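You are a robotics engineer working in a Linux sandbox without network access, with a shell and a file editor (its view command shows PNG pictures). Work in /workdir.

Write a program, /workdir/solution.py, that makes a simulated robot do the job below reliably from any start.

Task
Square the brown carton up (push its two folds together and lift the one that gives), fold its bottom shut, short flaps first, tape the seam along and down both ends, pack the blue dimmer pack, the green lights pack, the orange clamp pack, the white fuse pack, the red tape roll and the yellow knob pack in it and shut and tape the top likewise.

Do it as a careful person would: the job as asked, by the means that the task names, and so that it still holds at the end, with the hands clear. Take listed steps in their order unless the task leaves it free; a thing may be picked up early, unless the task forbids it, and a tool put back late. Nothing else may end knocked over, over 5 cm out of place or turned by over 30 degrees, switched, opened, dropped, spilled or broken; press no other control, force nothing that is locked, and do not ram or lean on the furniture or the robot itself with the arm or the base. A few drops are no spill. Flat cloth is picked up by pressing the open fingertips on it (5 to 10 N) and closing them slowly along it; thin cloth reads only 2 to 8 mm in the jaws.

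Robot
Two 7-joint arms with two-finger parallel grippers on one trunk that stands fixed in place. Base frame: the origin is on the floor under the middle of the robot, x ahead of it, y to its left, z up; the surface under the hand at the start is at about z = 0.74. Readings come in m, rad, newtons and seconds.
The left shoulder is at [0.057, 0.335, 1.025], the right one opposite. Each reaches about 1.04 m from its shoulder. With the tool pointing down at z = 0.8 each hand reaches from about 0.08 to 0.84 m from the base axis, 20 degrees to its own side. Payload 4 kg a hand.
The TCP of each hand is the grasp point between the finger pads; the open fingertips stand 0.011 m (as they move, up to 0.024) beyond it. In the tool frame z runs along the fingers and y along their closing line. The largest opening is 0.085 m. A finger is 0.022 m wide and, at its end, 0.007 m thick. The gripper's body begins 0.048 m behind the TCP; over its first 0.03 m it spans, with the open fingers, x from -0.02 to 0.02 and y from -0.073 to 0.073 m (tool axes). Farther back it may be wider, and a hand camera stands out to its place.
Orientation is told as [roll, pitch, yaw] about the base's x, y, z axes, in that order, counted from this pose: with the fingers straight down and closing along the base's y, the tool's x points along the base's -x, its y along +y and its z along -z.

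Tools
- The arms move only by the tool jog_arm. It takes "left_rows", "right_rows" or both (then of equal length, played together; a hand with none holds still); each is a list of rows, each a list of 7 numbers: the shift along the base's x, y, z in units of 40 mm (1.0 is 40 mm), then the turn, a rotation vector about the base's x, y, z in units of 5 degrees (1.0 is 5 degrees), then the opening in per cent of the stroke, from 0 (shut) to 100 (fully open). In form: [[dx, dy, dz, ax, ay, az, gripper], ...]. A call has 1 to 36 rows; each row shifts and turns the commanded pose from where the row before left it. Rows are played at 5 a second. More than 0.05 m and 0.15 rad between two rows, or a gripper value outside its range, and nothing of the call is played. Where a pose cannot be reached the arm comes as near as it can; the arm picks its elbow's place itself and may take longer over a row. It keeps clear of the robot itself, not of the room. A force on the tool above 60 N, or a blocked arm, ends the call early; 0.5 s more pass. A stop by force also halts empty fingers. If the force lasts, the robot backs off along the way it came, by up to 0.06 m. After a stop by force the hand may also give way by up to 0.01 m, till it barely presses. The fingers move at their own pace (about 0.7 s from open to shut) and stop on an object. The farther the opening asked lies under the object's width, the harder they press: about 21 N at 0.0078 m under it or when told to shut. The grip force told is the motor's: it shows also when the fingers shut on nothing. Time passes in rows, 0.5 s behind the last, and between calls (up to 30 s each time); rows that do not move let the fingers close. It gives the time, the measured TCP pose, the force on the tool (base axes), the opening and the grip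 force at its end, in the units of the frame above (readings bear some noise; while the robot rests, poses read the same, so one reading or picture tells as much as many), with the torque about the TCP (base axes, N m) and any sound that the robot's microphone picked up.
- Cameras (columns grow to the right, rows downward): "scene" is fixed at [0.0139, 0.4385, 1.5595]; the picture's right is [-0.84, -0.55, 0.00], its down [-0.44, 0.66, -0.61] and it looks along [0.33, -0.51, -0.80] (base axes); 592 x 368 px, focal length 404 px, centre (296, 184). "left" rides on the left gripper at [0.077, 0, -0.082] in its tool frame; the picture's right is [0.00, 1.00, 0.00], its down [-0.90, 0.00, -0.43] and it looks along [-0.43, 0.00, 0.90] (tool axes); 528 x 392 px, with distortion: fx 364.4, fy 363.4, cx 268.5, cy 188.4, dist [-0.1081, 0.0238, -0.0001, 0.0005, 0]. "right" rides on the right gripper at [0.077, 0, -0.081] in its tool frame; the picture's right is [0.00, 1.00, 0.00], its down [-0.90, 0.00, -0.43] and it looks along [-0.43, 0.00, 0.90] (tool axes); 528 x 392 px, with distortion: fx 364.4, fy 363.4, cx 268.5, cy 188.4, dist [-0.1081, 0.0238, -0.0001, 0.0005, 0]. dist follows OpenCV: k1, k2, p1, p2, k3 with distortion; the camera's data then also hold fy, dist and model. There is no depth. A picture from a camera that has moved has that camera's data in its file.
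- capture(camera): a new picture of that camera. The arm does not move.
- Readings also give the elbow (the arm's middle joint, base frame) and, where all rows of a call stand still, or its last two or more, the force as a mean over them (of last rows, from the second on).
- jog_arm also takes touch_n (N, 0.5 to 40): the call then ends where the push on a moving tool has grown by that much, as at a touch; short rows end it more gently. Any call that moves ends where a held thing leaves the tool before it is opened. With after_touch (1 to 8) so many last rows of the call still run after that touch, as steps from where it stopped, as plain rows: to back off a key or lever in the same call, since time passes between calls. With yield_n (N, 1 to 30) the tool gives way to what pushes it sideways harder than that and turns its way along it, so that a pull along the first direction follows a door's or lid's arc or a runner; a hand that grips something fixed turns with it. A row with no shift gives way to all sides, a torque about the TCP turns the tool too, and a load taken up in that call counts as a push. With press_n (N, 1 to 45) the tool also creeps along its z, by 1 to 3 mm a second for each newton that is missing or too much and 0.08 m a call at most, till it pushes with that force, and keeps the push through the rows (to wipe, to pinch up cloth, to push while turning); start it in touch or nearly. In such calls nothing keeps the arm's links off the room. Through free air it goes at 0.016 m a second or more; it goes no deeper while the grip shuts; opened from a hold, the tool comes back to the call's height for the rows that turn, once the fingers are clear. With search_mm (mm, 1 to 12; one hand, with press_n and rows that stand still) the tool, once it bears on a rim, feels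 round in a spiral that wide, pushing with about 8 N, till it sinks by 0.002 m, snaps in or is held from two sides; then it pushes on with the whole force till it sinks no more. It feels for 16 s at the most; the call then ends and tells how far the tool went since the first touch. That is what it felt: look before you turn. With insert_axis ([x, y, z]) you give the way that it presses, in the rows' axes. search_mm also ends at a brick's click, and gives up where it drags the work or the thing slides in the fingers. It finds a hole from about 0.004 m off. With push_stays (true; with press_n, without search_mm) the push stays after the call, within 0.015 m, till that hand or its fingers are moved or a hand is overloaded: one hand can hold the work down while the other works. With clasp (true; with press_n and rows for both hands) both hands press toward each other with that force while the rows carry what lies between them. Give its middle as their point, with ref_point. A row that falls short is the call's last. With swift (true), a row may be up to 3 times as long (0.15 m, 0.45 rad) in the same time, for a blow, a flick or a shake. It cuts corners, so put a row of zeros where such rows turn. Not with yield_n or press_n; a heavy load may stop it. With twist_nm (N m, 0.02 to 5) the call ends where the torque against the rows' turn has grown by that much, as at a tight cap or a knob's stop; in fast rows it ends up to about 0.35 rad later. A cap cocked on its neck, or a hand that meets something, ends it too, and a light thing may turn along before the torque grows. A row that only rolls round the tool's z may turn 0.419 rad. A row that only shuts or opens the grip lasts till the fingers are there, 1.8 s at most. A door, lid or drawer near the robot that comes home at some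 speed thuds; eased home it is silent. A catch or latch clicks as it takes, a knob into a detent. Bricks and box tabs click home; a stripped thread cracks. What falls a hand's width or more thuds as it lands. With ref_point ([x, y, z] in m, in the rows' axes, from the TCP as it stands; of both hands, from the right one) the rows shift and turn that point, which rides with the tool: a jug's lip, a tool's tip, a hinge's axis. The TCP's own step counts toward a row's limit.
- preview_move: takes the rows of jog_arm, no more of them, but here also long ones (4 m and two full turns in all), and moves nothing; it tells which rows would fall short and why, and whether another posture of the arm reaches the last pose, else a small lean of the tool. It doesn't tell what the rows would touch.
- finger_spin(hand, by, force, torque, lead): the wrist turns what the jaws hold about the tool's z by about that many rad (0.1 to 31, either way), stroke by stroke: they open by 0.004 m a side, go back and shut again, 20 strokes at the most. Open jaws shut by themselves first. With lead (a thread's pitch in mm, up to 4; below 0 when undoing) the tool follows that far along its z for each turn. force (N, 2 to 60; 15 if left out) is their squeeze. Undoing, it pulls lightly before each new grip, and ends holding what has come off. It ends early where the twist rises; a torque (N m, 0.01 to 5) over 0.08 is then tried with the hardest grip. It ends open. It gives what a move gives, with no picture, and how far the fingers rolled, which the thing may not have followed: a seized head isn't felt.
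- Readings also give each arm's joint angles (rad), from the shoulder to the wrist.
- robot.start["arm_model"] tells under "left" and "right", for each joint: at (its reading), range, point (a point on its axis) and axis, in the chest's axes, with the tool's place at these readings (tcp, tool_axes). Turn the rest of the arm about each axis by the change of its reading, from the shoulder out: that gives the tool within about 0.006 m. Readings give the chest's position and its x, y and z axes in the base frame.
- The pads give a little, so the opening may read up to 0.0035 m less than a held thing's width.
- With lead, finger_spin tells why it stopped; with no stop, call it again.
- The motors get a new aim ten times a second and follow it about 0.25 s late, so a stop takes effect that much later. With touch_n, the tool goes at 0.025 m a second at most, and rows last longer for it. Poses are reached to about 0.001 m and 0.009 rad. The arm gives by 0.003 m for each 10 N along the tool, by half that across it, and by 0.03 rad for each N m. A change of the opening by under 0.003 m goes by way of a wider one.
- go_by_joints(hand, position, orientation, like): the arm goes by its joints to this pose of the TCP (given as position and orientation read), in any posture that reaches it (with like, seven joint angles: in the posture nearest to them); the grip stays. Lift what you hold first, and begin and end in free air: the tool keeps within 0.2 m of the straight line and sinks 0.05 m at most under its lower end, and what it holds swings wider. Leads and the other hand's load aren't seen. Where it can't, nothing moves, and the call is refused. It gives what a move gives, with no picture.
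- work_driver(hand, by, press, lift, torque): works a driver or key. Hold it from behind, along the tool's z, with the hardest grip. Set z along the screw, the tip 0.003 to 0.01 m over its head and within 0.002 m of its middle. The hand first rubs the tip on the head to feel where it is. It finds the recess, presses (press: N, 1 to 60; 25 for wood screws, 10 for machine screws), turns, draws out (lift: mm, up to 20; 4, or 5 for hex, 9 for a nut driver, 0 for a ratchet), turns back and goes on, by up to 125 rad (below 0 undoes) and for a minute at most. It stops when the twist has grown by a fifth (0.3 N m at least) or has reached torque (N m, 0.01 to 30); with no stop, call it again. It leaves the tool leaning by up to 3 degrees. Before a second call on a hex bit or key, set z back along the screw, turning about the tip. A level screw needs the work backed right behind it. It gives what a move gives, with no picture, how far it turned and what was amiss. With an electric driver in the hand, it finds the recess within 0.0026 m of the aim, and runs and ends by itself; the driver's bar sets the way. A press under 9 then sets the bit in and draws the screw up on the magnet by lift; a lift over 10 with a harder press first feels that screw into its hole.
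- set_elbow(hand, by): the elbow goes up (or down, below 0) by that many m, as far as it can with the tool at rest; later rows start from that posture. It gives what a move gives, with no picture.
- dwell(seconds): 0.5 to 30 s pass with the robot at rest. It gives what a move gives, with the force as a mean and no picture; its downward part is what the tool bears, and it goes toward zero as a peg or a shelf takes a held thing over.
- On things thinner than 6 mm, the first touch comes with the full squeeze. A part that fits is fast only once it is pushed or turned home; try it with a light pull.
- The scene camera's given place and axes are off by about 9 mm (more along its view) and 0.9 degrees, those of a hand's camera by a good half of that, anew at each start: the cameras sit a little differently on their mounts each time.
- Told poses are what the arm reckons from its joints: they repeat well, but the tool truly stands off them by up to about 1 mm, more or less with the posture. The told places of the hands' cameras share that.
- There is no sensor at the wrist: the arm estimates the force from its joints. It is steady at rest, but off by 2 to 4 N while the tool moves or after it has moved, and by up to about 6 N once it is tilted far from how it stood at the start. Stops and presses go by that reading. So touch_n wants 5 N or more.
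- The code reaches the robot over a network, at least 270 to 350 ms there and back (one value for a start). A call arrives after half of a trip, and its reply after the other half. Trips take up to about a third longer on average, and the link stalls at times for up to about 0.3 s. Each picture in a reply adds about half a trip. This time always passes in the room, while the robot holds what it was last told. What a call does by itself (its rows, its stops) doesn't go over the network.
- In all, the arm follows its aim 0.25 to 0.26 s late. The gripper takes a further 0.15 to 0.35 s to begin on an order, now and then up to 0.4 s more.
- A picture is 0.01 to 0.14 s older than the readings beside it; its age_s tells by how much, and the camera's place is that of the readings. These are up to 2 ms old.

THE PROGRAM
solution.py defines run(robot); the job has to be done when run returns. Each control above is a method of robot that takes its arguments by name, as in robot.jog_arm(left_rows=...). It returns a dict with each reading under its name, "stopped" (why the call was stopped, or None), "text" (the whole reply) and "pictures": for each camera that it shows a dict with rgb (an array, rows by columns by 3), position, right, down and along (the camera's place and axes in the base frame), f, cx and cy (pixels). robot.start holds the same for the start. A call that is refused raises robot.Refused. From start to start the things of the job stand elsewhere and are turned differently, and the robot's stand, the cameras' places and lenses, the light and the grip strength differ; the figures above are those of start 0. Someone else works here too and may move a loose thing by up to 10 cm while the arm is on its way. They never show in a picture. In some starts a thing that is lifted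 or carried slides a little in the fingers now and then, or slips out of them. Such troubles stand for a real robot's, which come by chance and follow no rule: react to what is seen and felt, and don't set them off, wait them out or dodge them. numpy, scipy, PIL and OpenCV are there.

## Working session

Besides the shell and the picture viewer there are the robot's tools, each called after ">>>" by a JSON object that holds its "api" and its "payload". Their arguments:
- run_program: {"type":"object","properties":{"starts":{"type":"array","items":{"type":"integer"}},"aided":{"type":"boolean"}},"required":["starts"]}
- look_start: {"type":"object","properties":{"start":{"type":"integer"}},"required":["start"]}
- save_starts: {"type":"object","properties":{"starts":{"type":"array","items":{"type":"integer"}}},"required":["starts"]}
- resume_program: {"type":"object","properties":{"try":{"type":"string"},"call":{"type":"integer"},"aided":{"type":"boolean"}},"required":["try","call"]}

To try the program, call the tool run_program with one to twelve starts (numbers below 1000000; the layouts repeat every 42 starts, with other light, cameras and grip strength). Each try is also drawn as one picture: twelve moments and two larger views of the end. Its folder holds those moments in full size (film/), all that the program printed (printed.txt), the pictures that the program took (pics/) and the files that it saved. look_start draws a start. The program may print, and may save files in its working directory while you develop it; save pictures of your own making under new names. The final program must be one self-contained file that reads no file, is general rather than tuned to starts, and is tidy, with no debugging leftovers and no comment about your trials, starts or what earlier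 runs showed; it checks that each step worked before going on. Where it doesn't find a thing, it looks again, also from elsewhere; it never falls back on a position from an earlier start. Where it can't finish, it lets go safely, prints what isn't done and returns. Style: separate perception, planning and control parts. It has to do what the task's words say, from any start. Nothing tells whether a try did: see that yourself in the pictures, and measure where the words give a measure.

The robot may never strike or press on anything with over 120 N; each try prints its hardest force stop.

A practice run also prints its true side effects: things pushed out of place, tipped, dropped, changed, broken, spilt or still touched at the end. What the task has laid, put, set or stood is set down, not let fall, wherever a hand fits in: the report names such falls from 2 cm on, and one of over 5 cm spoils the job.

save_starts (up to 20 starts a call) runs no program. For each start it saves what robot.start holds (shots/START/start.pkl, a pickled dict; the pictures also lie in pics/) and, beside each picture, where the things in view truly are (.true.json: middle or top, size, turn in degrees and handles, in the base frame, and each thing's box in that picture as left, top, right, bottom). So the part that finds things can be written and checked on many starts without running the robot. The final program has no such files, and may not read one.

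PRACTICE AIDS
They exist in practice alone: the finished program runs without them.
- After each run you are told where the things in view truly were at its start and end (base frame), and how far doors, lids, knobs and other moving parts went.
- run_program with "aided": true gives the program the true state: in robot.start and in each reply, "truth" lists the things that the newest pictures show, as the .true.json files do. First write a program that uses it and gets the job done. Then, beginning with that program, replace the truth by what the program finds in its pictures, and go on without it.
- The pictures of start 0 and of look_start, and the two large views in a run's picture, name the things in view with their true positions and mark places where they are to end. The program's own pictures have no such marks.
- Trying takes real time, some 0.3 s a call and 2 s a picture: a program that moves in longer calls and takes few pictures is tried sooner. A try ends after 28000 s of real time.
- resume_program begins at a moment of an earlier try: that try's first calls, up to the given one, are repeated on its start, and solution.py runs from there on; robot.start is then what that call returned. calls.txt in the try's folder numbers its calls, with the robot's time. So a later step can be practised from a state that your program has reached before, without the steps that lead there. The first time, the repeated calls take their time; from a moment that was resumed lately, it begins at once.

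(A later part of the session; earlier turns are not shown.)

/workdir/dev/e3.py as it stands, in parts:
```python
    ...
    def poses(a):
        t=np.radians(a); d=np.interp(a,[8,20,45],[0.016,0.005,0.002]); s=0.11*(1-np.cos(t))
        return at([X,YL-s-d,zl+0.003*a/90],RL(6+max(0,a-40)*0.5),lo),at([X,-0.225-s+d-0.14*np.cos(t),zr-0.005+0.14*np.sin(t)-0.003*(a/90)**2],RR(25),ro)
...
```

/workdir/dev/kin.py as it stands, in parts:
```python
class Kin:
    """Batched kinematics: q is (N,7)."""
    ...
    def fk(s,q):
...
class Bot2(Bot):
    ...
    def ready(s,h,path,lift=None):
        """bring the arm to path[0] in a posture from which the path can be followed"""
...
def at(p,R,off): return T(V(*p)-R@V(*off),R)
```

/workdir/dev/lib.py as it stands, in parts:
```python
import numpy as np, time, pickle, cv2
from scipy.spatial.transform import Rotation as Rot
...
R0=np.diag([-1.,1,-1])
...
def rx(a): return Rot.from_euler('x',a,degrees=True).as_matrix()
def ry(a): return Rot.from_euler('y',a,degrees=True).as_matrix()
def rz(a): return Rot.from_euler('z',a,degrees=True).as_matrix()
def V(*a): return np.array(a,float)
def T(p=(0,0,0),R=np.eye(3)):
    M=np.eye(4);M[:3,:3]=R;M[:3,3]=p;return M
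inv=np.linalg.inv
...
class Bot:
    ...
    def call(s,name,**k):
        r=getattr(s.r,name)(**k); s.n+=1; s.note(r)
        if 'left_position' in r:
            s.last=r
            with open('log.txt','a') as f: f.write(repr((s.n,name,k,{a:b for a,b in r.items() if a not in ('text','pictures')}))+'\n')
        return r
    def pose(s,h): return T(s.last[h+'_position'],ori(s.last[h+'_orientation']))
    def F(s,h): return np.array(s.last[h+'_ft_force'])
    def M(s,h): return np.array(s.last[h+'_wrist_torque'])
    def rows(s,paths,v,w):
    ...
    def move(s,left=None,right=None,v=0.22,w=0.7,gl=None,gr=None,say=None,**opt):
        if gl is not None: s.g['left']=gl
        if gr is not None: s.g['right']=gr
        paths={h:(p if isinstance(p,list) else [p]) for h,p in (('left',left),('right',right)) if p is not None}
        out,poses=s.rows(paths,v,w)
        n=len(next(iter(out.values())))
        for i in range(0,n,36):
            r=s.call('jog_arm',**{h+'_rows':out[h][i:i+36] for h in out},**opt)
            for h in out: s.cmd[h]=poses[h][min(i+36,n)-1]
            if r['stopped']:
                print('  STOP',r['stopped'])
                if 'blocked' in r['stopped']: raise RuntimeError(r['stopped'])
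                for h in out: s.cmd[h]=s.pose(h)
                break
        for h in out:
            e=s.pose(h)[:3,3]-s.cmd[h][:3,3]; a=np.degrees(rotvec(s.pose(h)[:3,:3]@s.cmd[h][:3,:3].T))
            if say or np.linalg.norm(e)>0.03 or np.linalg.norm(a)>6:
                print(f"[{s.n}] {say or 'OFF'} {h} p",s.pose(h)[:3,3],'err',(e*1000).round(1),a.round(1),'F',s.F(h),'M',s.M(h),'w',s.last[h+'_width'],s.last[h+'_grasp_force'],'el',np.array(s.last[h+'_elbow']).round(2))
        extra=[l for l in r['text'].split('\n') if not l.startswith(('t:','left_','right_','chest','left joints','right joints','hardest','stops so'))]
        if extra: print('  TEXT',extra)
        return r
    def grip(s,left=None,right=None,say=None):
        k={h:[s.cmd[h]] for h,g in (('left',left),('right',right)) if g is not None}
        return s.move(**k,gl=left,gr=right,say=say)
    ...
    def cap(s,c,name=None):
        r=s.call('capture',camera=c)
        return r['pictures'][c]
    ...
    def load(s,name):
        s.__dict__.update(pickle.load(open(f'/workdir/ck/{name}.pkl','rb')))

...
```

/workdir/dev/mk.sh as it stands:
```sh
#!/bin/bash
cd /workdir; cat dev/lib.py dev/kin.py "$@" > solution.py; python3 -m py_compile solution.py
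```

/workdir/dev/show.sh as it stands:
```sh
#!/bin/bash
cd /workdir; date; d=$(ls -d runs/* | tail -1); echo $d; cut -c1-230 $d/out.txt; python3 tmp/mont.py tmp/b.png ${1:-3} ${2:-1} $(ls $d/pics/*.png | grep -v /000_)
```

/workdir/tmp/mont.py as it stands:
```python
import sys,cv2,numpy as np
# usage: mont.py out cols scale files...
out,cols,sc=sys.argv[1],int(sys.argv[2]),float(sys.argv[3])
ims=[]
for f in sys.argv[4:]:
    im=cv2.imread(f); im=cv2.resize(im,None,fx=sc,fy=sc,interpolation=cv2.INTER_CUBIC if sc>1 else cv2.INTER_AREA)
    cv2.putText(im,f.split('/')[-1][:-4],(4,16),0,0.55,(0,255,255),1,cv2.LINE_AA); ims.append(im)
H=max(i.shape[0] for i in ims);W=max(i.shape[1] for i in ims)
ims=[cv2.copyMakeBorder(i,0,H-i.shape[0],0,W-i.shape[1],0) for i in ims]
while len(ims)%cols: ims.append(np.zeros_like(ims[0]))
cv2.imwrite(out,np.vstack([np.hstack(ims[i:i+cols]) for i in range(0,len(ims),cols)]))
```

```bash
cd /workdir; cat tmp/tab2.py | head -40; python3 tmp/tab2.py | head -60; python3 - <<'E'
import pickle,numpy as np
exec(open('dev/lib.py').read()); exec(open('dev/kin.py').read())
s=pickle.load(open('shots/19/start.pkl','rb'))
for h in H:
    k=Kin(s['arm_model'][h]); p,R,P,J=k.fk(k.q0)
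    print(h,p,'\n',P[0],'\n',k.ax,k.lim)
    print(np.linalg.norm(np.diff(np.vstack([P[0],p]),axis=0),axis=1))
E
```

```text
import json,glob,pickle
seen={}
for i in [19,40,41,20,1,43,30,14,5,18,24,28,39]+list(range(44)):
    for c in ['scene','left','right']:
        for t in json.load(open(f'shots/{i}/pics/000_{c}.true.json'))['things']:
            if t['name'] not in seen:
                seen[t['name']]=1
                t.pop('box',None)
                print(i,t)
for i in range(44):
    d=pickle.load(open(f'shots/{i}/start.pkl','rb'))
    p=d['pictures']['scene']
    print(i,p['position'].round(2),p['along'].round(2),p['f'],d['left_position'],d['right_position'],d['chest position'], d['pictures']['left']['f'],d['pictures']['right']['f'])
19 {'name': 'brown carton', 'centre': [0.37, -0.125, 0.742], 'size': [0.2, 0.101, 0.004], 'yaw': -90.0, 'tilt': 0, 'foot_top_z': [0.74, 0.743]}
19 {'name': 'blue dimmer pack', 'centre': [0.49, 0.192, 0.771], 'size': [0.072, 0.05, 0.04], 'yaw': -88.0, 'tilt': 0, 'foot_top_z': [0.751, 0.791]}
19 {'name': 'brown carton inside', 'top': [0.325, -0.125, 0.813], 'size': [0.188, 0.128], 'yaw': -90.0}
19 {'name': 'green lights pack', 'centre': [0.49, 0.086, 0.771], 'size': [0.076, 0.052, 0.04], 'yaw': -92.0, 'tilt': 0, 'foot_top_z': [0.751, 0.791]}
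19 {'name': 'orange clamp pack', 'centre': [0.39, 0.192, 0.766], 'size': [0.06, 0.042, 0.03], 'yaw': -93.0, 'tilt': 0, 'foot_top_z': [0.751, 0.781]}
19 {'name': 'white fuse pack', 'centre': [0.39, 0.086, 0.762], 'size': [0.054, 0.036, 0.022], 'yaw': -86.0, 'tilt': 0, 'foot_top_z': [0.751, 0.773]}
19 {'name': 'red tape roll', 'centre': [0.292, 0.192, 0.76], 'size': [0.054, 0.054, 0.019], 'yaw': -90.0, 'tilt': 0, 'foot_top_z': [0.751, 0.77]}
19 {'name': 'yellow knob pack', 'centre': [0.292, 0.086, 0.765], 'size': [0.046, 0.046, 0.028], 'yaw': -94.0, 'tilt': 0, 'foot_top_z': [0.751, 0.779]}
19 {'name': 'carton leaflet', 'centre': [0.66, -0.195, 0.873], 'size': [0.42, 0.193, 0.265], 'yaw': -90.0, 'tilt': 0, 'foot_top_z': [0.74, 1.005]}
19 {'name': 'brown carton back top flap', 'centre': [0.456, -0.265, 0.751], 'handles': [[0.484, -0.265, 0.751]], 'moves': 'turns', 'axis': [0.0, 1.0, 0.0], 'pivot': [0.421, -0.265, 0.751], 'now': 0.0, 'shut_open': [90.0, 0.0]}
19 {'name': 'brown carton back wall', 'centre': [0.37, -0.265, 0.751], 'moves': 'turns', 'axis': [-1.0, 0.0, 0.0], 'pivot': [0.37, -0.365, 0.749], 'now': 178.0, 'shut_open': [90.0, 0.0]}
19 {'name': 'brown carton front top flap', 'centre': [0.456, -0.125, 0.742], 'handles': [[0.484, -0.125, 0.742]], 'moves': 'turns', 'axis': [0.0, -1.0, 0.0], 'pivot': [0.421, -0.125, 0.742], 'now': 0.0, 'shut_open': [90.0, 0.0]}
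19 {'name': 'brown carton left top flap', 'centre': [0.452, -0.095, 0.748], 'handles': [[0.48, -0.095, 0.748]], 'moves': 'turns', 'axis': [0.0, 1.0, -0.03], 'pivot': [0.417, -0.095, 0.748], 'now': 0.0, 'shut_open': [90.0, 0.0]}
19 {'name': 'brown carton left wall', 'centre': [0.37, -0.095, 0.748], 'moves': 'turns', 'axis': [-1.0, 0.0, 0.0], 'pivot': [0.37, -0.165, 0.749], 'now': 2.0, 'shut_open': [90.0, 0.0]}
19 {'name': 'goods board', 'centre': [0.39, 0.14, 0.745], 'size': [0.2, 0.29, 0.011], 'yaw': -90.0, 'tilt': 0, 'foot_top_z': [0.74, 0.751]}
19 {'name': 'brown carton back bottom flap', 'centre': [0.284, -0.265, 0.751], 'handles': [[0.256, -0.297, 0.751]], 'moves': 'turns', 'axis': [0.0, -1.0, 0.0], 'pivot': [0.319, -0.265, 0.751], 'now': 0.0, 'shut_open': [90.0, 0.0]}
40 {'name': 'brown carton left bottom flap', 'centre': [0.338, -0.095, 0.748], 'handles': [[0.31, -0.117, 0.749]], 'moves': 'turns', 'axis': [0.0, -1.0, 0.03], 'pivot': [0.373, -0.095, 0.748], 'now': 0.0, 'shut_open': [90.0, 0.0]}
40 {'name': 'brown carton front bottom flap', 'centre': [0.334, -0.125, 0.742], 'handles': [[0.306, -0.093, 0.742]], 'moves': 'turns', 'axis': [0.0, 1.0, 0.0], 'pivot': [0.369, -0.125, 0.742], 'now': 0.0, 'shut_open': [90.0, 0.0]}
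14 {'name': 'blue tape gun', 'centre': [0.41, -0.575, 0.769], 'size': [0.307, 0.125, 0.058], 'yaw': 0.0, 'tilt': 0, 'foot_top_z': [0.74, 0.798], 'handles': [[0.316, -0.592, 0.769]]}
5 {'name': 'blue t-shirt', 'centre': [0.652, 0.333, 0.788], 'corners': [[0.504, 0.397, 0.751], [0.551, 0.249, 0.746], [0.728, 0.27, 0.805], [0.723, 0.424, 0.747]], 'top_z': 0.888, 'own_corners': [[0.644, 0.428, 0.748], [0.671, 0.323, 0.746], [0.523, 0.414, 0.756], [0.712, 0.403, 0.745]], 'lies_open': 0.12, 'neck': [0.62, 0.223, 0.748]}
28 {'name': 'brown carton right top flap', 'centre': [0.51, -0.443, 0.744], 'handles': [[0.537, -0.437, 0.744]], 'moves': 'turns', 'axis': [0.21, -0.98, 0.03], 'pivot': [0.475, -0.45, 0.744], 'now': -0.0, 'shut_open': [90.0, 0.0]}
28 {'name': 'brown carton right wall', 'centre': [0.429, -0.46, 0.744], 'moves': 'turns', 'axis': [-0.98, -0.21, 0.0], 'pivot': [0.415, -0.391, 0.743], 'now': 2.0, 'shut_open': [90.0, 0.0]}
3 {'name': 'grey laundry basket', 'centre': [0.73, 0.225, 0.785], 'size': [0.3, 0.23, 0.09], 'yaw': -180.0, 'tilt': 0, 'foot_top_z': [0.74, 0.83]}
35 {'name': 'brown carton right bottom flap', 'centre': [0.566, -0.303, 0.744], 'handles': [[0.545, -0.275, 0.743]], 'moves': 'turns', 'axis': [0.22, 0.97, -0.03], 'pivot': [0.601, -0.311, 0.744], 'now': -0.0, 'shut_open': [90.0, 0.0]}
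0 [0.01 0.44 1.56] [ 0.33 -0.51 -0.8 ] 403.9 [0.4136, 0.2001, 1.082] [0.502, -0.2083, 1.0457] [0.0001, 0.0001, 1.0248] 364.4 364.4
1 [ 0.06 -0.03  1.71] [ 0.39 -0.05 -0.92] 505.5 [0.4533, 0.0766, 1.0246] [0.4714, -0.2711, 1.0165] [0.0001, 0.0002, 1.0248] 364.4 364.4
2 [0.08 0.59 1.32] [ 0.5  -0.66 -0.56] 505.5 [0.4972, 0.2192, 0.9967] [0.5533, -0.2948, 0.9738] [0.0, 0.0001, 1.0248] 364.4 364.4
3 [0.18 0.19 1.58] [ 0.31 -0.47 -0.83] 420.2 [0.5354, 0.092, 0.9931] [0.4484, -0.3066, 1.0543] [-0.0002, -0.0001, 1.0248] 364.4 364.4
4 [0.   0.29 1.58] [ 0.4  -0.34 -0.85] 450.7 [0.4993, 0.2149, 1.061] [0.4322, -0.1571, 1.0616] [-0.0, 0.0001, 1.0249] 364.4 364.4
5 [0.01 0.37 1.52] [ 0.38 -0.52 -0.77] 442.0 [0.519, 0.1612, 1.0359] [0.5182, -0.3542, 0.9754] [-0.0001, 0.0001, 1.0248] 364.4 364.4
6 [ 0.13 -0.1   1.71] [ 0.32  0.05 -0.95] 505.5 [0.4411, 0.1301, 1.0812] [0.5038, -0.204, 1.0217] [-0.0001, -0.0, 1.0247] 364.4 364.4
7 [-0.06  0.32  1.55] [ 0.43 -0.45 -0.78] 432.1 [0.5318, 0.1119, 0.9865] [0.5106, -0.3647, 0.9826] [0.0, -0.0002, 1.0249] 364.4 364.4
8 [0.06 0.46 1.6 ] [ 0.29 -0.56 -0.78] 505.5 [0.4925, 0.2295, 0.9776] [0.5056, -0.1991, 1.0148] [0.0, -0.0001, 1.0249] 364.4 364.4
9 [0.   0.37 1.51] [ 0.41 -0.51 -0.76] 452.8 [0.4275, 0.1691, 1.0633] [0.5436, -0.3121, 0.9906] [-0.0001, 0.0001, 1.0247] 364.4 364.4
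10 [0.03 0.33 1.59] [ 0.33 -0.5  -0.8 ] 435.6 [0.4419, 0.1263, 1.0462] [0.4913, -0.2322, 1.0448] [0.0002, 0.0, 1.0248] 364.4 364.4
11 [-0.2   0.32  1.37] [ 0.63 -0.52 -0.58] 505.5 [0.4578, 0.0453, 1.0005] [0.5419, -0.3861, 1.0089] [-0.0001, -0.0001, 1.0248] 364.4 364.4
12 [ 0.14 -0.08  1.7 ] [ 0.38  0.05 -0.93] 501.9 [0.5094, 0.191, 1.0502] [0.4635, -0.2841, 1.0405] [0.0, -0.0, 1.0248] 364.4 364.4
13 [-0.09  0.33  1.6 ] [ 0.46 -0.38 -0.81] 464.5 [0.5034, 0.2051, 1.0425] [0.4316, -0.1612, 1.0828] [0.0, -0.0001, 1.0247] 364.4 364.4
14 [-0.19  0.4   1.38] [ 0.62 -0.54 -0.57] 505.5 [0.4343, 0.1507, 1.0607] [0.5357, -0.3249, 1.0091] [-0.0002, 0.0001, 1.0249] 364.4 364.4
15 [0.01 0.26 1.56] [ 0.47 -0.4  -0.79] 417.4 [0.5112, 0.1843, 1.0389] [0.49, -0.3209, 1.0042] [0.0, 0.0001, 1.0247] 364.4 364.4
16 [-0.02  0.31  1.55] [ 0.38 -0.45 -0.81] 473.3 [0.4542, 0.0766, 1.082] [0.4913, -0.2325, 1.0009] [-0.0001, -0.0001, 1.0249] 364.4 364.4
17 [-0.08  0.44  1.39] [ 0.4  -0.68 -0.61] 505.0 [0.5423, 0.0339, 1.0605] [0.5099, -0.3645, 0.9792] [0.0, 0.0, 1.0247] 364.4 364.4
18 [ 0.02 -0.47  1.59] [ 0.38  0.5  -0.78] 505.5 [0.5222, 0.151, 1.0013] [0.5435, -0.3123, 0.9736] [-0.0001, -0.0001, 1.0247] 364.4 364.4
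19 [ 0.02 -0.23  1.68] [ 0.38  0.25 -0.89] 473.7 [0.5204, 0.1561, 1.0357] [0.4849, -0.2454, 1.0] [0.0001, 0.0, 1.0248] 364.4 364.4
20 [-0.02  0.34  1.43] [ 0.5  -0.57 -0.65] 496.5 [0.4528, 0.0791, 1.0393] [0.4511, -0.3031, 1.0464] [0.0001, 0.0001, 1.0247] 364.4 364.4
21 [-0.01  0.36  1.54] [ 0.41 -0.49 -0.77] 429.4 [0.5188, 0.1617, 1.0101] [0.4592, -0.2913, 1.055] [0.0001, -0.0001, 1.0247] 364.4 364.4
22 [0.02 0.14 1.6 ] [ 0.4  -0.36 -0.85] 341.3 [0.5427, 0.0266, 1.0675] [0.4658, -0.591, 1.0365] [0.0001, 0.0001, 1.0247] 364.4 364.4
23 [-0.04  0.38  1.5 ] [ 0.46 -0.48 -0.75] 503.4 [0.4961, 0.2218, 0.9792] [0.4319, -0.1568, 1.0509] [-0.0002, -0.0, 1.0249] 364.4 364.4
24 [-0.   -0.65  1.54] [ 0.34  0.5  -0.8 ] 505.5 [0.3761, 0.0027, 1.0422] [0.4451, -0.4414, 1.0515] [-0.0001, -0.0, 1.0249] 364.4 364.4
25 [-0.06  0.31  1.59] [ 0.38 -0.41 -0.83] 467.3 [0.4317, 0.159, 1.0682] [0.4843, -0.2476, 0.9892] [-0.0001, 0.0001, 1.0247] 364.4 364.4
26 [-0.01  0.42  1.48] [ 0.46 -0.51 -0.73] 505.5 [0.4867, 0.2418, 0.9893] [0.5228, -0.1481, 1.0161] [0.0001, -0.0001, 1.0247] 364.4 364.4
27 [-0.02  0.28  1.63] [ 0.39 -0.39 -0.84] 456.4 [0.5324, 0.1083, 1.0129] [0.4851, -0.2436, 1.0515] [-0.0001, 0.0001, 1.0248] 364.4 364.4
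28 [0.01 0.2  1.62] [ 0.35 -0.41 -0.84] 353.8 [0.4591, 0.0291, 0.9881] [0.519, -0.5451, 0.9974] [0.0001, 0.0, 1.0247] 364.4 364.4
29 [0.25 0.59 1.33] [ 0.26 -0.78 -0.57] 477.7 [0.5279, 0.1285, 1.0039] [0.4863, -0.2419, 0.9908] [0.0, 0.0001, 1.025] 364.4 364.4
30 [0.03 0.5  1.54] [ 0.34 -0.6  -0.72] 505.5 [0.4662, 0.2804, 1.0737] [0.5143, -0.1737, 1.0306] [0.0003, -0.0, 1.0249] 364.4 364.4
31 [-0.01  0.5   1.49] [ 0.39 -0.57 -0.72] 456.6 [0.4875, 0.2399, 1.0453] [0.5292, -0.1239, 1.027] [-0.0, -0.0, 1.0248] 364.4 364.4
32 [-0.1  0.3  1.5] [ 0.53 -0.42 -0.74] 422.0 [0.5138, 0.178, 0.9823] [0.4761, -0.2622, 1.0764] [-0.0, 0.0001, 1.0248] 364.4 364.4
33 [-0.12  0.32  1.39] [ 0.61 -0.51 -0.61] 505.5 [0.3755, 0.0332, 1.0515] [0.4393, -0.3194, 1.0492] [0.0, -0.0002, 1.0247] 364.4 364.4
34 [ 0.06 -0.07  1.7 ] [ 0.34 -0.01 -0.94] 485.3 [0.4491, 0.0969, 1.0815] [0.4712, -0.271, 1.0047] [0.0001, -0.0001, 1.0247] 364.4 364.4
35 [ 0.3  -0.62  1.5 ] [ 0.42  0.52 -0.75] 505.5 [0.5164, 0.1694, 0.9759] [0.4885, -0.2377, 1.0277] [0.0001, -0.0001, 1.0248] 364.4 364.4
left [[0.5203 0.1561 1.0357]] 
 [[0.06   0.33   0.8964]
 [0.0597 0.3354 1.0248]
 [0.1687 0.3473 1.2045]
 [0.2746 0.3479 1.3863]
 [0.4366 0.2192 1.3598]
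 [0.5204 0.1562 1.3452]
 [0.5203 0.1561 1.1777]] 
 [[ 0.      0.     -1.    ]
 [-0.0509  0.9987  0.    ]
 [ 0.5195  0.0265  0.8541]
 [ 0.524   0.7797 -0.3429]
 [ 0.7929 -0.5935 -0.1379]
 [ 0.5993  0.8006  0.    ]
 [-0.0002  0.0001 -1.    ]] [[-3.0543  3.0543]
 [-2.1991  2.1991]
 [-3.0543  3.0543]
 [ 0.0349  2.5307]
 [-3.0543  3.0543]
 [-2.042   2.042 ]
 [-3.0543  3.0543]]
[0.1285 0.2105 0.2104 0.2086 0.1059 0.1675 0.142 ]
right [[ 0.4848 -0.2453  1.    ]] 
 [[ 0.06   -0.33    0.8964]
 [ 0.0579 -0.3349  1.0248]
 [ 0.1461 -0.3795  1.2107]
 [ 0.2342 -0.4129  1.3989]
 [ 0.3996 -0.3002  1.3404]
 [ 0.4849 -0.2455  1.3095]
 [ 0.4848 -0.2453  1.142 ]] 
 [[ 0.      0.      1.    ]
 [ 0.3925  0.9198  0.    ]
 [-0.431   0.1839 -0.8834]
 [-0.4011  0.8379  0.3701]
 [-0.8061 -0.5148  0.2919]
 [-0.5382  0.8428  0.0003]
 [ 0.     -0.0003  1.    ]] [[-3.0543  3.0543]
 [-2.1991  2.1991]
 [-3.0543  3.0543]
 [ 0.0349  2.5307]
 [-3.0543  3.0543]
 [-2.042   2.042 ]
 [-3.0543  3.0543]]
[0.1285 0.2105 0.2105 0.2085 0.1059 0.1675 0.142 ]
```

```bash
cd /workdir; cat > tmp/tab3.py <<'E'
import json,pickle,numpy as np
L={}
for i in range(42):
    t={}
    for c in ['scene','left','right']:
        for x in json.load(open(f'shots/{i}/pics/000_{c}.true.json'))['things']: t[x['name']]=x
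    f=lambda n:(f"{t[n]['centre'][0]:.3f} {t[n]['centre'][1]:6.3f} {t[n]['yaw']:5.0f}" if n in t else ' '*18)
    print(f'{i:2d}','leaf',f('carton leaflet'),'| board',f('goods board'),'| carton',f('brown carton'),'| gun',f('blue tape gun'),'| bask',f('grey laundry basket'), [n for n in t if not n.startswith('brown') and 'pack' not in n and n not in('carton leaflet','goods board','blue tape gun','grey laundry basket','red tape roll')])
E
python3 tmp/tab3.py
```

```text
 0 leaf 0.656 -0.150   -91 | board 0.365  0.185   -91 | carton 0.379 -0.084   -75 | gun                    | bask                    []
 1 leaf 0.710 -0.295   -90 | board 0.393  0.095  -178 | carton 0.420 -0.225   -90 | gun                    | bask                    []
 2 leaf 0.770 -0.262   -94 | board 0.478  0.086   -89 | carton 0.528 -0.142   -86 | gun                    | bask                    []
 3 leaf                    | board 0.565 -0.005   -89 | carton 0.474 -0.268  -102 | gun                    | bask 0.730  0.225  -180 ['blue t-shirt']
 4 leaf                    | board 0.440  0.140   -90 | carton 0.392 -0.125   -72 | gun                    | bask                    []
 5 leaf 0.669 -0.265   -93 | board 0.390  0.090   -90 | carton 0.350 -0.188   -97 | gun 0.414 -0.593    -1 | bask                    ['blue t-shirt']
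 6 leaf 0.758 -0.208   -85 | board                    | carton 0.462 -0.147  -104 | gun                    | bask                    []
 7 leaf 0.667 -0.320   -91 | board 0.325  0.112   177 | carton                    | gun                    | bask 0.630  0.275  -180 ['blue t-shirt']
 8 leaf 0.705 -0.178   -96 | board 0.389  0.255  -172 | carton 0.390 -0.131   -71 | gun                    | bask 0.680  0.375   180 ['blue t-shirt']
 9 leaf 0.708 -0.195   -87 | board 0.440  0.140   -90 | carton 0.411 -0.164   -86 | gun                    | bask                    []
10 leaf 0.654 -0.248   -89 | board 0.402  0.089   -89 | carton 0.357 -0.136   -97 | gun                    | bask                    []
11 leaf 0.650 -0.291   -86 | board 0.390  0.040   -90 | carton 0.364 -0.230   -85 | gun                    | bask                    []
12 leaf                    | board 0.541  0.136   -89 | carton 0.507 -0.161   -68 | gun                    | bask                    []
13 leaf 0.656 -0.214   -84 | board 0.336  0.177     6 | carton 0.394 -0.144   -85 | gun                    | bask 0.630  0.375  -180 ['blue t-shirt']
14 leaf 0.660 -0.245   -90 | board 0.390  0.090   -90 | carton 0.405 -0.139   -86 | gun 0.410 -0.575     0 | bask                    []
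15 leaf                    | board 0.483  0.089   -89 | carton 0.456 -0.199   -81 | gun                    | bask                    []
16 leaf 0.666 -0.246   -88 | board                    | carton 0.389 -0.166   -79 | gun                    | bask                    []
17 leaf 0.640 -0.315   -83 | board                    | carton 0.373 -0.216   -79 | gun                    | bask                    []
18 leaf 0.707 -0.170   -93 | board 0.440  0.140   -90 | carton 0.411 -0.148   -72 | gun 0.452 -0.552   -13 | bask                    []
19 leaf 0.660 -0.195   -90 | board 0.390  0.140   -90 | carton 0.370 -0.125   -90 | gun                    | bask                    []
20 leaf                    | board 0.490  0.040   -90 | carton 0.470 -0.225   -90 | gun                    | bask                    []
21 leaf 0.653 -0.268   -91 | board 0.384  0.085   -91 | carton 0.370 -0.157   -94 | gun                    | bask 0.630  0.325  -180 ['blue t-shirt']
22 leaf                    | board 0.390 -0.010   -90 | carton                    | gun 0.409 -0.671   -14 | bask 0.630  0.225   180 ['blue t-shirt']
23 leaf                    | board 0.430  0.138   -88 | carton 0.399 -0.150   -89 | gun                    | bask 0.680  0.375   180 ['blue t-shirt']
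24 leaf 0.666 -0.314   -88 | board 0.418  0.037   -91 | carton 0.352 -0.249   -90 | gun 0.410 -0.628     3 | bask                    []
25 leaf 0.653 -0.189   -87 | board 0.357  0.152     2 | carton 0.355 -0.199   -89 | gun                    | bask                    []
26 leaf                    | board 0.490  0.190   -90 | carton 0.479 -0.070   -69 | gun                    | bask                    []
27 leaf 0.695 -0.309   -91 | board 0.385  0.146    -1 | carton                    | gun                    | bask 0.680  0.275  -180 ['blue t-shirt']
28 leaf                    | board 0.394  0.044   -96 | carton 0.395 -0.293   -78 | gun 0.387 -0.601     0 | bask                    []
29 leaf                    | board 0.486  0.094   -90 | carton 0.453 -0.179  -105 | gun                    | bask                    []
30 leaf 0.660 -0.195   -90 | board                    | carton 0.418 -0.084   -90 | gun                    | bask                    []
31 leaf 0.654 -0.159   -93 | board 0.379  0.190   -91 | carton 0.341 -0.068  -100 | gun                    | bask 0.630  0.425  -180 ['blue t-shirt']
32 leaf 0.671 -0.252   -91 | board 0.390  0.090   -90 | carton                    | gun                    | bask 0.630  0.325  -180 ['blue t-shirt']
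33 leaf                    | board 0.449  0.064    -5 | carton 0.469 -0.225   -76 | gun                    | bask                    []
34 leaf 0.696 -0.271   -98 | board                    | carton 0.427 -0.201  -108 | gun                    | bask                    []
35 leaf                    | board 0.687  0.085   -90 | carton 0.685 -0.155  -103 | gun                    | bask                    []
36 leaf 0.719 -0.210   -89 | board 0.440  0.140   -90 | carton 0.431 -0.108  -100 | gun                    | bask                    []
37 leaf 0.710 -0.345   -90 | board 0.440 -0.010   -90 | carton 0.473 -0.278   -91 | gun                    | bask                    []
38 leaf 0.653 -0.363   -88 | board 0.391 -0.013   -91 | carton 0.373 -0.246  -106 | gun                    | bask                    []
39 leaf 0.658 -0.268   -88 | board                    | carton 0.379 -0.224   -83 | gun 0.408 -0.617     9 | bask                    []
40 leaf                    | board 0.440  0.140   -90 | carton 0.420 -0.125   -90 | gun                    | bask                    []
41 leaf                    | board 0.440  0.140   -90 | carton 0.420 -0.125   -90 | gun                    | bask                    []
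```

```bash
cd /workdir; python3 - <<'E'
s=open('dev/lib.py').read()
old=s[s.index("        out,poses=s.rows(paths,v,w)\n        n=len"):s.index("        for h in out:\n            e=s.pose(h)")]
new='''        out,poses=s.rows(paths,v,w)
        n=len(next(iter(out.values())))
        for i in range(0,n,36):
            r=s.call('jog_arm',**{h+'_rows':out[h][i:i+36] for h in out},**opt)
            for h in out: s.cmd[h]=poses[h][min(i+36,n)-1]
            if r['stopped']:
                print('  STOP',r['stopped'][:110])
                if 'blocked' in r['stopped']: raise RuntimeError(r['stopped'])
                for h in out: s.cmd[h]=s.pose(h)
                if 'held thing left' in r['stopped']:
                    j=min(i+int(re.search(r'row (\\d+)',r['stopped']).group(1))-1,n-1)
                    return s.move(**{h:poses[h][j:] for h in out},v=v*1.3,w=w*1.05,say=say,**opt)
                break
'''
s=s.replace(old,new).replace("import numpy as np, time,","import numpy as np, re, time,").replace("'hardest','stops so'","'hardest','stops so','stopped in'")
open('dev/lib.py','w').write(s)
E
cat > dev/e4.py <<'E'
def main(robot):
    b=Bot2(robot)
    RL=lambda a: rx(-a)@rz(-90)@R0
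    lo=(0.011,0,0.011)
    GT=T([-0.192,0.0335,0.003],ry(-15)@R0)
    G0=T([0.5515,-0.5755,0.769])
    psi=20; C=V(0.38,-0.22,0.7525)
    def W(x,z,phi): return T(C+rz(psi)@V(x,0,z+0.012),rz(psi)@ry(phi)@rx(90))@GT
    up=lambda M,z: T([0,0,z])@M
    pick=G0@GT
    path=[up(pick,0.12),pick,up(pick,0.2),W(0.05,0.15,70),W(0.05,0,60),W(-0.06,0,60),W(-0.06,0.06,60),W(-0.06,0.06,130)]
    b.ready('right',path)
    b.ready('left',[at([0.38,-0.1,0.9],RL(20),lo),at([0.38,-0.1,0.75],RL(20),lo)])
    b.move(right=pick,gr=55,v=0.1); b.grip(right=0,say='grip')
    b.move(right=[up(pick,0.2),W(0.05,0.15,70)],say='work')
    b.move(left=at([0.38,-0.1,0.748],RL(20),lo),v=0.1,say='hold')
    b.move(right=W(0.05,0.015,60),v=0.1)
    b.cap('left');b.cap('scene');b.cap('right')
    seen=set(b.truth)
    def rep(t):
        G=b.pose('right')@inv(GT); g=b.truth['blue tape gun']
        print(f'[{b.n}]',t,'roller',(rz(-psi)@(G[:3,3]-C)*1000).round(1),'F',(rz(-psi)@b.F('right')).round(1),'M',(rz(-psi)@b.M('right')).round(2),'w',b.last['right_width'],b.last['right_grasp_force'],'gun',(inv(G)@[*g['centre'],1])[:3].round(3),'FL',b.F('left'))
        for n in set(b.truth)-seen: print('   ',b.truth[n])
    print(b.truth['blue tape gun'])
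    rep('above')
    for z in (0.005,0,-0.003,-0.006,-0.009):
        b.move(right=W(0.05,z,60),v=0.02);rep(f'z{z}')
    b.cap('left')
    for x in (0.04,0.02,0,-0.03):
        b.move(right=W(x,-0.009,60),v=0.03);rep(f'x{x}')
    b.cap('left');b.cap('scene');rep('')
    for x,z in ((-0.035,0.005),(-0.05,0.02),(-0.07,0.035)):
        b.move(right=W(x,z,60),v=0.03);rep(f'lift{z}')
    b.cap('left');b.cap('scene')
    for phi in (90,110,130):
        b.move(right=W(-0.07,0.035+(phi-60)*0.0003,phi),v=0.06);rep(f'phi{phi}')
        b.cap('left')
    for z in (0.08,0.11):
        b.move(right=W(-0.07,z,130),v=0.03);rep(f'up{z}')
    b.cap('left');b.cap('scene');rep('')
E
dev/mk.sh dev/e4.py
```

```text
(no output)
```

>>> {"api": "run_program", "payload": {"starts": [19], "aided": true}}

```text
start 19: the program ran to its end; ended at 68 s after 41 calls; force stops 0; side effects: carton left is still touched; carton left top is still touched; ct gun is still touched; picture: runs/015_start19/film.png
truly, at the start (base frame, m): brown carton middle [0.37, -0.125, 0.742], turned -90.0 degrees; blue dimmer pack middle [0.49, 0.192, 0.771], turned -88.0 degrees; brown carton inside top [0.325, -0.125, 0.813], turned -90.0 degrees; green lights pack middle [0.49, 0.086, 0.771], turned -92.0 degrees; orange clamp pack middle [0.39, 0.192, 0.766], turned -93.0 degrees; white fuse pack middle [0.39, 0.086, 0.762], turned -86.0 degrees; red tape roll middle [0.292, 0.192, 0.76], turned -90.0 degrees; yellow knob pack middle [0.292, 0.086, 0.765], turned -94.0 degrees; carton leaflet middle [0.66, -0.195, 0.873], turned -90.0 degrees; brown carton back top flap middle [0.456, -0.265, 0.751], turned to 0.0 degrees (shut 90.0, open 0.0); brown carton back wall middle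 [0.37, -0.265, 0.751], turned to 178.0 degrees (shut 90.0, open 0.0); brown carton front top flap middle [0.456, -0.125, 0.742], turned to 0.0 degrees (shut 90.0, open 0.0); brown carton left top flap middle [0.452, -0.095, 0.748], turned to 0.0 degrees (shut 90.0, open 0.0); brown carton left wall middle [0.37, -0.095, 0.748], turned to 2.0 degrees (shut 90.0, open 0.0); goods board middle [0.39, 0.14, 0.745], turned -90.0 degrees; brown carton back bottom flap middle [0.284, -0.265, 0.751], turned to 0.0 degrees (shut 90.0, open 0.0)
truly, at the end (base frame, m): brown carton middle [0.37, -0.125, 0.742], turned -90.0 degrees; blue dimmer pack middle [0.49, 0.192, 0.771], turned -88.0 degrees; brown carton inside top [0.326, -0.125, 0.813], turned -90.0 degrees; green lights pack middle [0.49, 0.086, 0.771], turned -92.0 degrees; orange clamp pack middle [0.39, 0.192, 0.766], turned -93.0 degrees; white fuse pack middle [0.39, 0.086, 0.762], turned -86.0 degrees; red tape roll middle [0.292, 0.192, 0.76], turned -90.0 degrees; yellow knob pack middle [0.292, 0.086, 0.765], turned -94.0 degrees; brown carton left wall middle [0.37, -0.095, 0.748], turned to 2.0 degrees (shut 90.0, open 0.0); brown carton left top flap middle [0.453, -0.095, 0.748], turned to 0.3 degrees (shut 90.0, open 0.0); brown carton front top flap middle [0.457, -0.125, 0.742], turned to 0.1 degrees (shut 90.0, open 0.0); blue tape gun middle [0.43, -0.187, 0.948], turned 172.0 degrees; brown carton left bottom flap middle [0.288, -0.095, 0.748], turned to 0.0 degrees (shut 90.0, open 0.0); brown carton front bottom flap middle [0.284, -0.125, 0.742], turned to 0.1 degrees (shut 90.0, open 0.0); brown carton back wall middle [0.37, -0.265, 0.751], turned to 178.0 degrees (shut 90.0, open 0.0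); brown carton back top flap middle [0.457, -0.265, 0.751], turned to 0.0 degrees (shut 90.0, open 0.0)
truly, parts that move: brown carton back top flap turns from 90 (shut) to 0 (open) degrees: 0 at the start, 0 to 0 on the way, 0 at the end; brown carton back wall turns from 90 (shut) to 0 (open) degrees: 178 at the start, 178 to 178 on the way, 178 at the end; brown carton front top flap turns from 90 (shut) to 0 (open) degrees: 0 at the start, 0 to 0.1 on the way, 0.1 at the end; brown carton left top flap turns from 90 (shut) to 0 (open) degrees: 0 at the start, 0 to 0.4 on the way, 0.3 at the end; brown carton left wall turns from 90 (shut) to 0 (open) degrees: 2 at the start, 2 to 2 on the way, 2 at the end; brown carton back bottom flap turns from 90 (shut) to 0 (open) degrees: 0 at the start, 0 to 0 on the way, 0 at the end; brown carton left bottom flap turns from 90 (shut) to 0 (open) degrees: 0 at the start, 0 to 0 on the way, 0 at the end; brown carton front bottom flap turns from 90 (shut) to 0 (open) degrees: 0 at the start, 0 to 0.1 on the way, 0.1 at the end
```

```bash
cd /workdir; dev/show.sh 4 0.8
```

```text
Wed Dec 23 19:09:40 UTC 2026
runs/015_start19
posture right [-0.86  0.25 -0.11  2.19  2.83 -0.52  1.01] cost 3.5 clear 0.057 margin 0.10 jump 0.16 transit 0.126 sink 0.000 (direct 209.6)
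posture left [ 1.04  0.53  0.35  1.7   2.52 -0.79  1.23] cost 1.1 clear 0.093 margin 0.53 jump 0.06 transit 0.125 sink 0.000 (direct 104.5)
[8] grip right p [ 0.3598 -0.5421  0.7718] err [ 0.3 -0.1 -0.2] [ 0.1 -0.   0.1] F [-1.2  1.1 -2.3] M [-0.4  -0.26  0.08] w 0.0221 32.4 el [ 0.19 -0.53  1.37]
[9] work right p [ 0.3961 -0.2173  1.1059] err [ 0.2  0.1 -0.5] [-0.2  0.2 -0.2] F [-1.5 -0.5 -3.8] M [-0.32  0.09  0.06] w 0.0221 33.1 el [ 0.25 -0.42  1.39]
[10] hold left p [ 0.3802 -0.1067  0.7636] err [ 0.2 -0.1  1.5] [-0.1  0.  -0.1] F [ 0.3 -1.   3.7] M [ 0.14  0.22 -0.09] w 0.0852 0.0 el [0.26 0.11 1.32]
{'name': 'blue tape gun', 'centre': [0.398, -0.2, 0.924], 'size': [0.307, 0.125, 0.058], 'yaw': 51.0, 'tilt': 104, 'foot_top_z': [0.758, 1.09], 'handles': [[0.351, -0.245, 0.993]]}
[14] above roller [48.4  0.9 26.3] F [-1.1  0.2 -3.8] M [-0.18  0.26  0.02] w 0.0221 33.1 gun [-0.138  0.05  -0.012] FL [ 0.7 -1.3  3.7]
[15] z0.005 roller [48.7  0.2 15.7] F [-2.8  0.6 -4.5] M [-0.08  0.23 -0.11] w 0.0221 32.9 gun [-0.139  0.051 -0.012] FL [ 0.9 -0.8  3.3]
[16] z0 roller [50.   1.  12.4] F [-1.5  1.  -2.4] M [0.05 0.07 0.08] w 0.0221 32.8 gun [-0.139  0.05  -0.012] FL [ 1.  -1.   3.3]
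[17] z-0.003 roller [51.7  2.3 11.6] F [-0.9  0.7  4.7] M [-0.16 -0.08  0.14] w 0.0221 32.7 gun [-0.14   0.05  -0.012] FL [ 0.7 -1.4  3.2]
[18] z-0.006 roller [53.   3.3 10.2] F [-1.6 -1.   7.3] M [ 0.04 -0.35  0.13] w 0.0221 32.6 gun [-0.139  0.051 -0.013] FL [ 0.6 -1.3  2.9]
[19] z-0.009 roller [54.   5.6  9.3] F [-2.1 -1.4  9.3] M [ 0.43 -0.68  0.22] w 0.0221 32.6 gun [-0.139  0.051 -0.013] FL [ 0.8 -1.6  2.7]
[21] x0.04 roller [46.6  5.   8.8] F [ 0.6 -0.   8.5] M [ 0.06 -0.74  0.11] w 0.0223 32.9 gun [-0.139  0.052 -0.013] FL [ 1.1 -1.7  3.1]
[22] x0.02 roller [26.5  5.3  8.9] F [0.5 1.6 6.2] M [ 0.18 -0.69  0.1 ] w 0.0223 32.7 gun [-0.139  0.051 -0.013] FL [ 1.  -1.7  3. ]
[23] x0 roller [6.9 4.9 8.9] F [ 1.4 -2.3  7.2] M [ 0.61 -0.77  0.21] w 0.0223 33.1 gun [-0.139  0.051 -0.013] FL [ 0.6 -1.5  3.6]
[24] x-0.03 roller [-23.9   5.    8.9] F [0.8 0.  4.5] M [ 0.62 -0.68  0.19] w 0.0223 32.7 gun [-0.139  0.052 -0.013] FL [ 0.7 -0.8  3.2]
[26]  roller [-23.9   5.    8.9] F [0.8 0.  4.5] M [ 0.62 -0.68  0.19] w 0.0223 32.7 gun [-0.139  0.052 -0.013] FL [ 0.7 -0.8  3.2]
[27] lift0.005 roller [-35.8  -0.3  15.9] F [-0.3  0.4 -4.3] M [-0.2   0.2   0.12] w 0.0221 33.1 gun [-0.138  0.051 -0.013] FL [ 0.2 -0.1  2.8]
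[28] lift0.02 roller [-50.5  -0.   31.3] F [-2.6  0.4 -5. ] M [-0.12  0.11 -0.17] w 0.0221 32.6 gun [-0.139  0.051 -0.013] FL [ 0.2 -0.3  3.5]
[29] lift0.035 roller [-70.7  -0.6  46.3] F [-1.6  1.2 -5.2] M [ 0.    0.28 -0.08] w 0.0221 33.0 gun [-0.139  0.051 -0.014] FL [ 0.1 -1.1  3.9]
[32] phi90 roller [-69.3   0.7  56. ] F [-2.2 -0.5 -4.9] M [-0.23  0.08 -0.11] w 0.0221 32.7 gun [-0.139  0.051 -0.014] FL [ 0.1 -0.4  2.8]
[34] phi110 roller [-69.6  -0.2  61.8] F [-2.5  1.2 -3.5] M [-0.4  -0.02 -0.09] w 0.0221 32.9 gun [-0.138  0.051 -0.014] FL [-0.2 -0.7  3.2]
[36] phi130 roller [-69.9   0.8  67.5] F [ 0.5 -0.1 -4.2] M [-0.33 -0.05  0.33] w 0.0221 32.5 gun [-0.139  0.051 -0.014] FL [ 1.  -1.   3.6]
[38] up0.08 roller [-70.7  -0.5  92.1] F [-1.5  0.5 -7. ] M [ 0.17 -0.03 -0.06] w 0.0221 32.6 gun [-0.139  0.051 -0.014] FL [ 0.5 -0.8  3.7]
[39] up0.11 roller [-70.2   0.  122.5] F [-2.4  0.4 -5.1] M [-0.18 -0.23 -0.08] w 0.0221 32.8 gun [-0.138  0.051 -0.013] FL [ 0.8 -1.1  3.5]
[41]  roller [-70.2   0.  122.5] F [-2.4  0.4 -5.1] M [-0.18 -0.23 -0.08] w 0.0221 32.8 gun [-0.139  0.052 -0.014] FL [ 0.8 -1.1  3.5]
```

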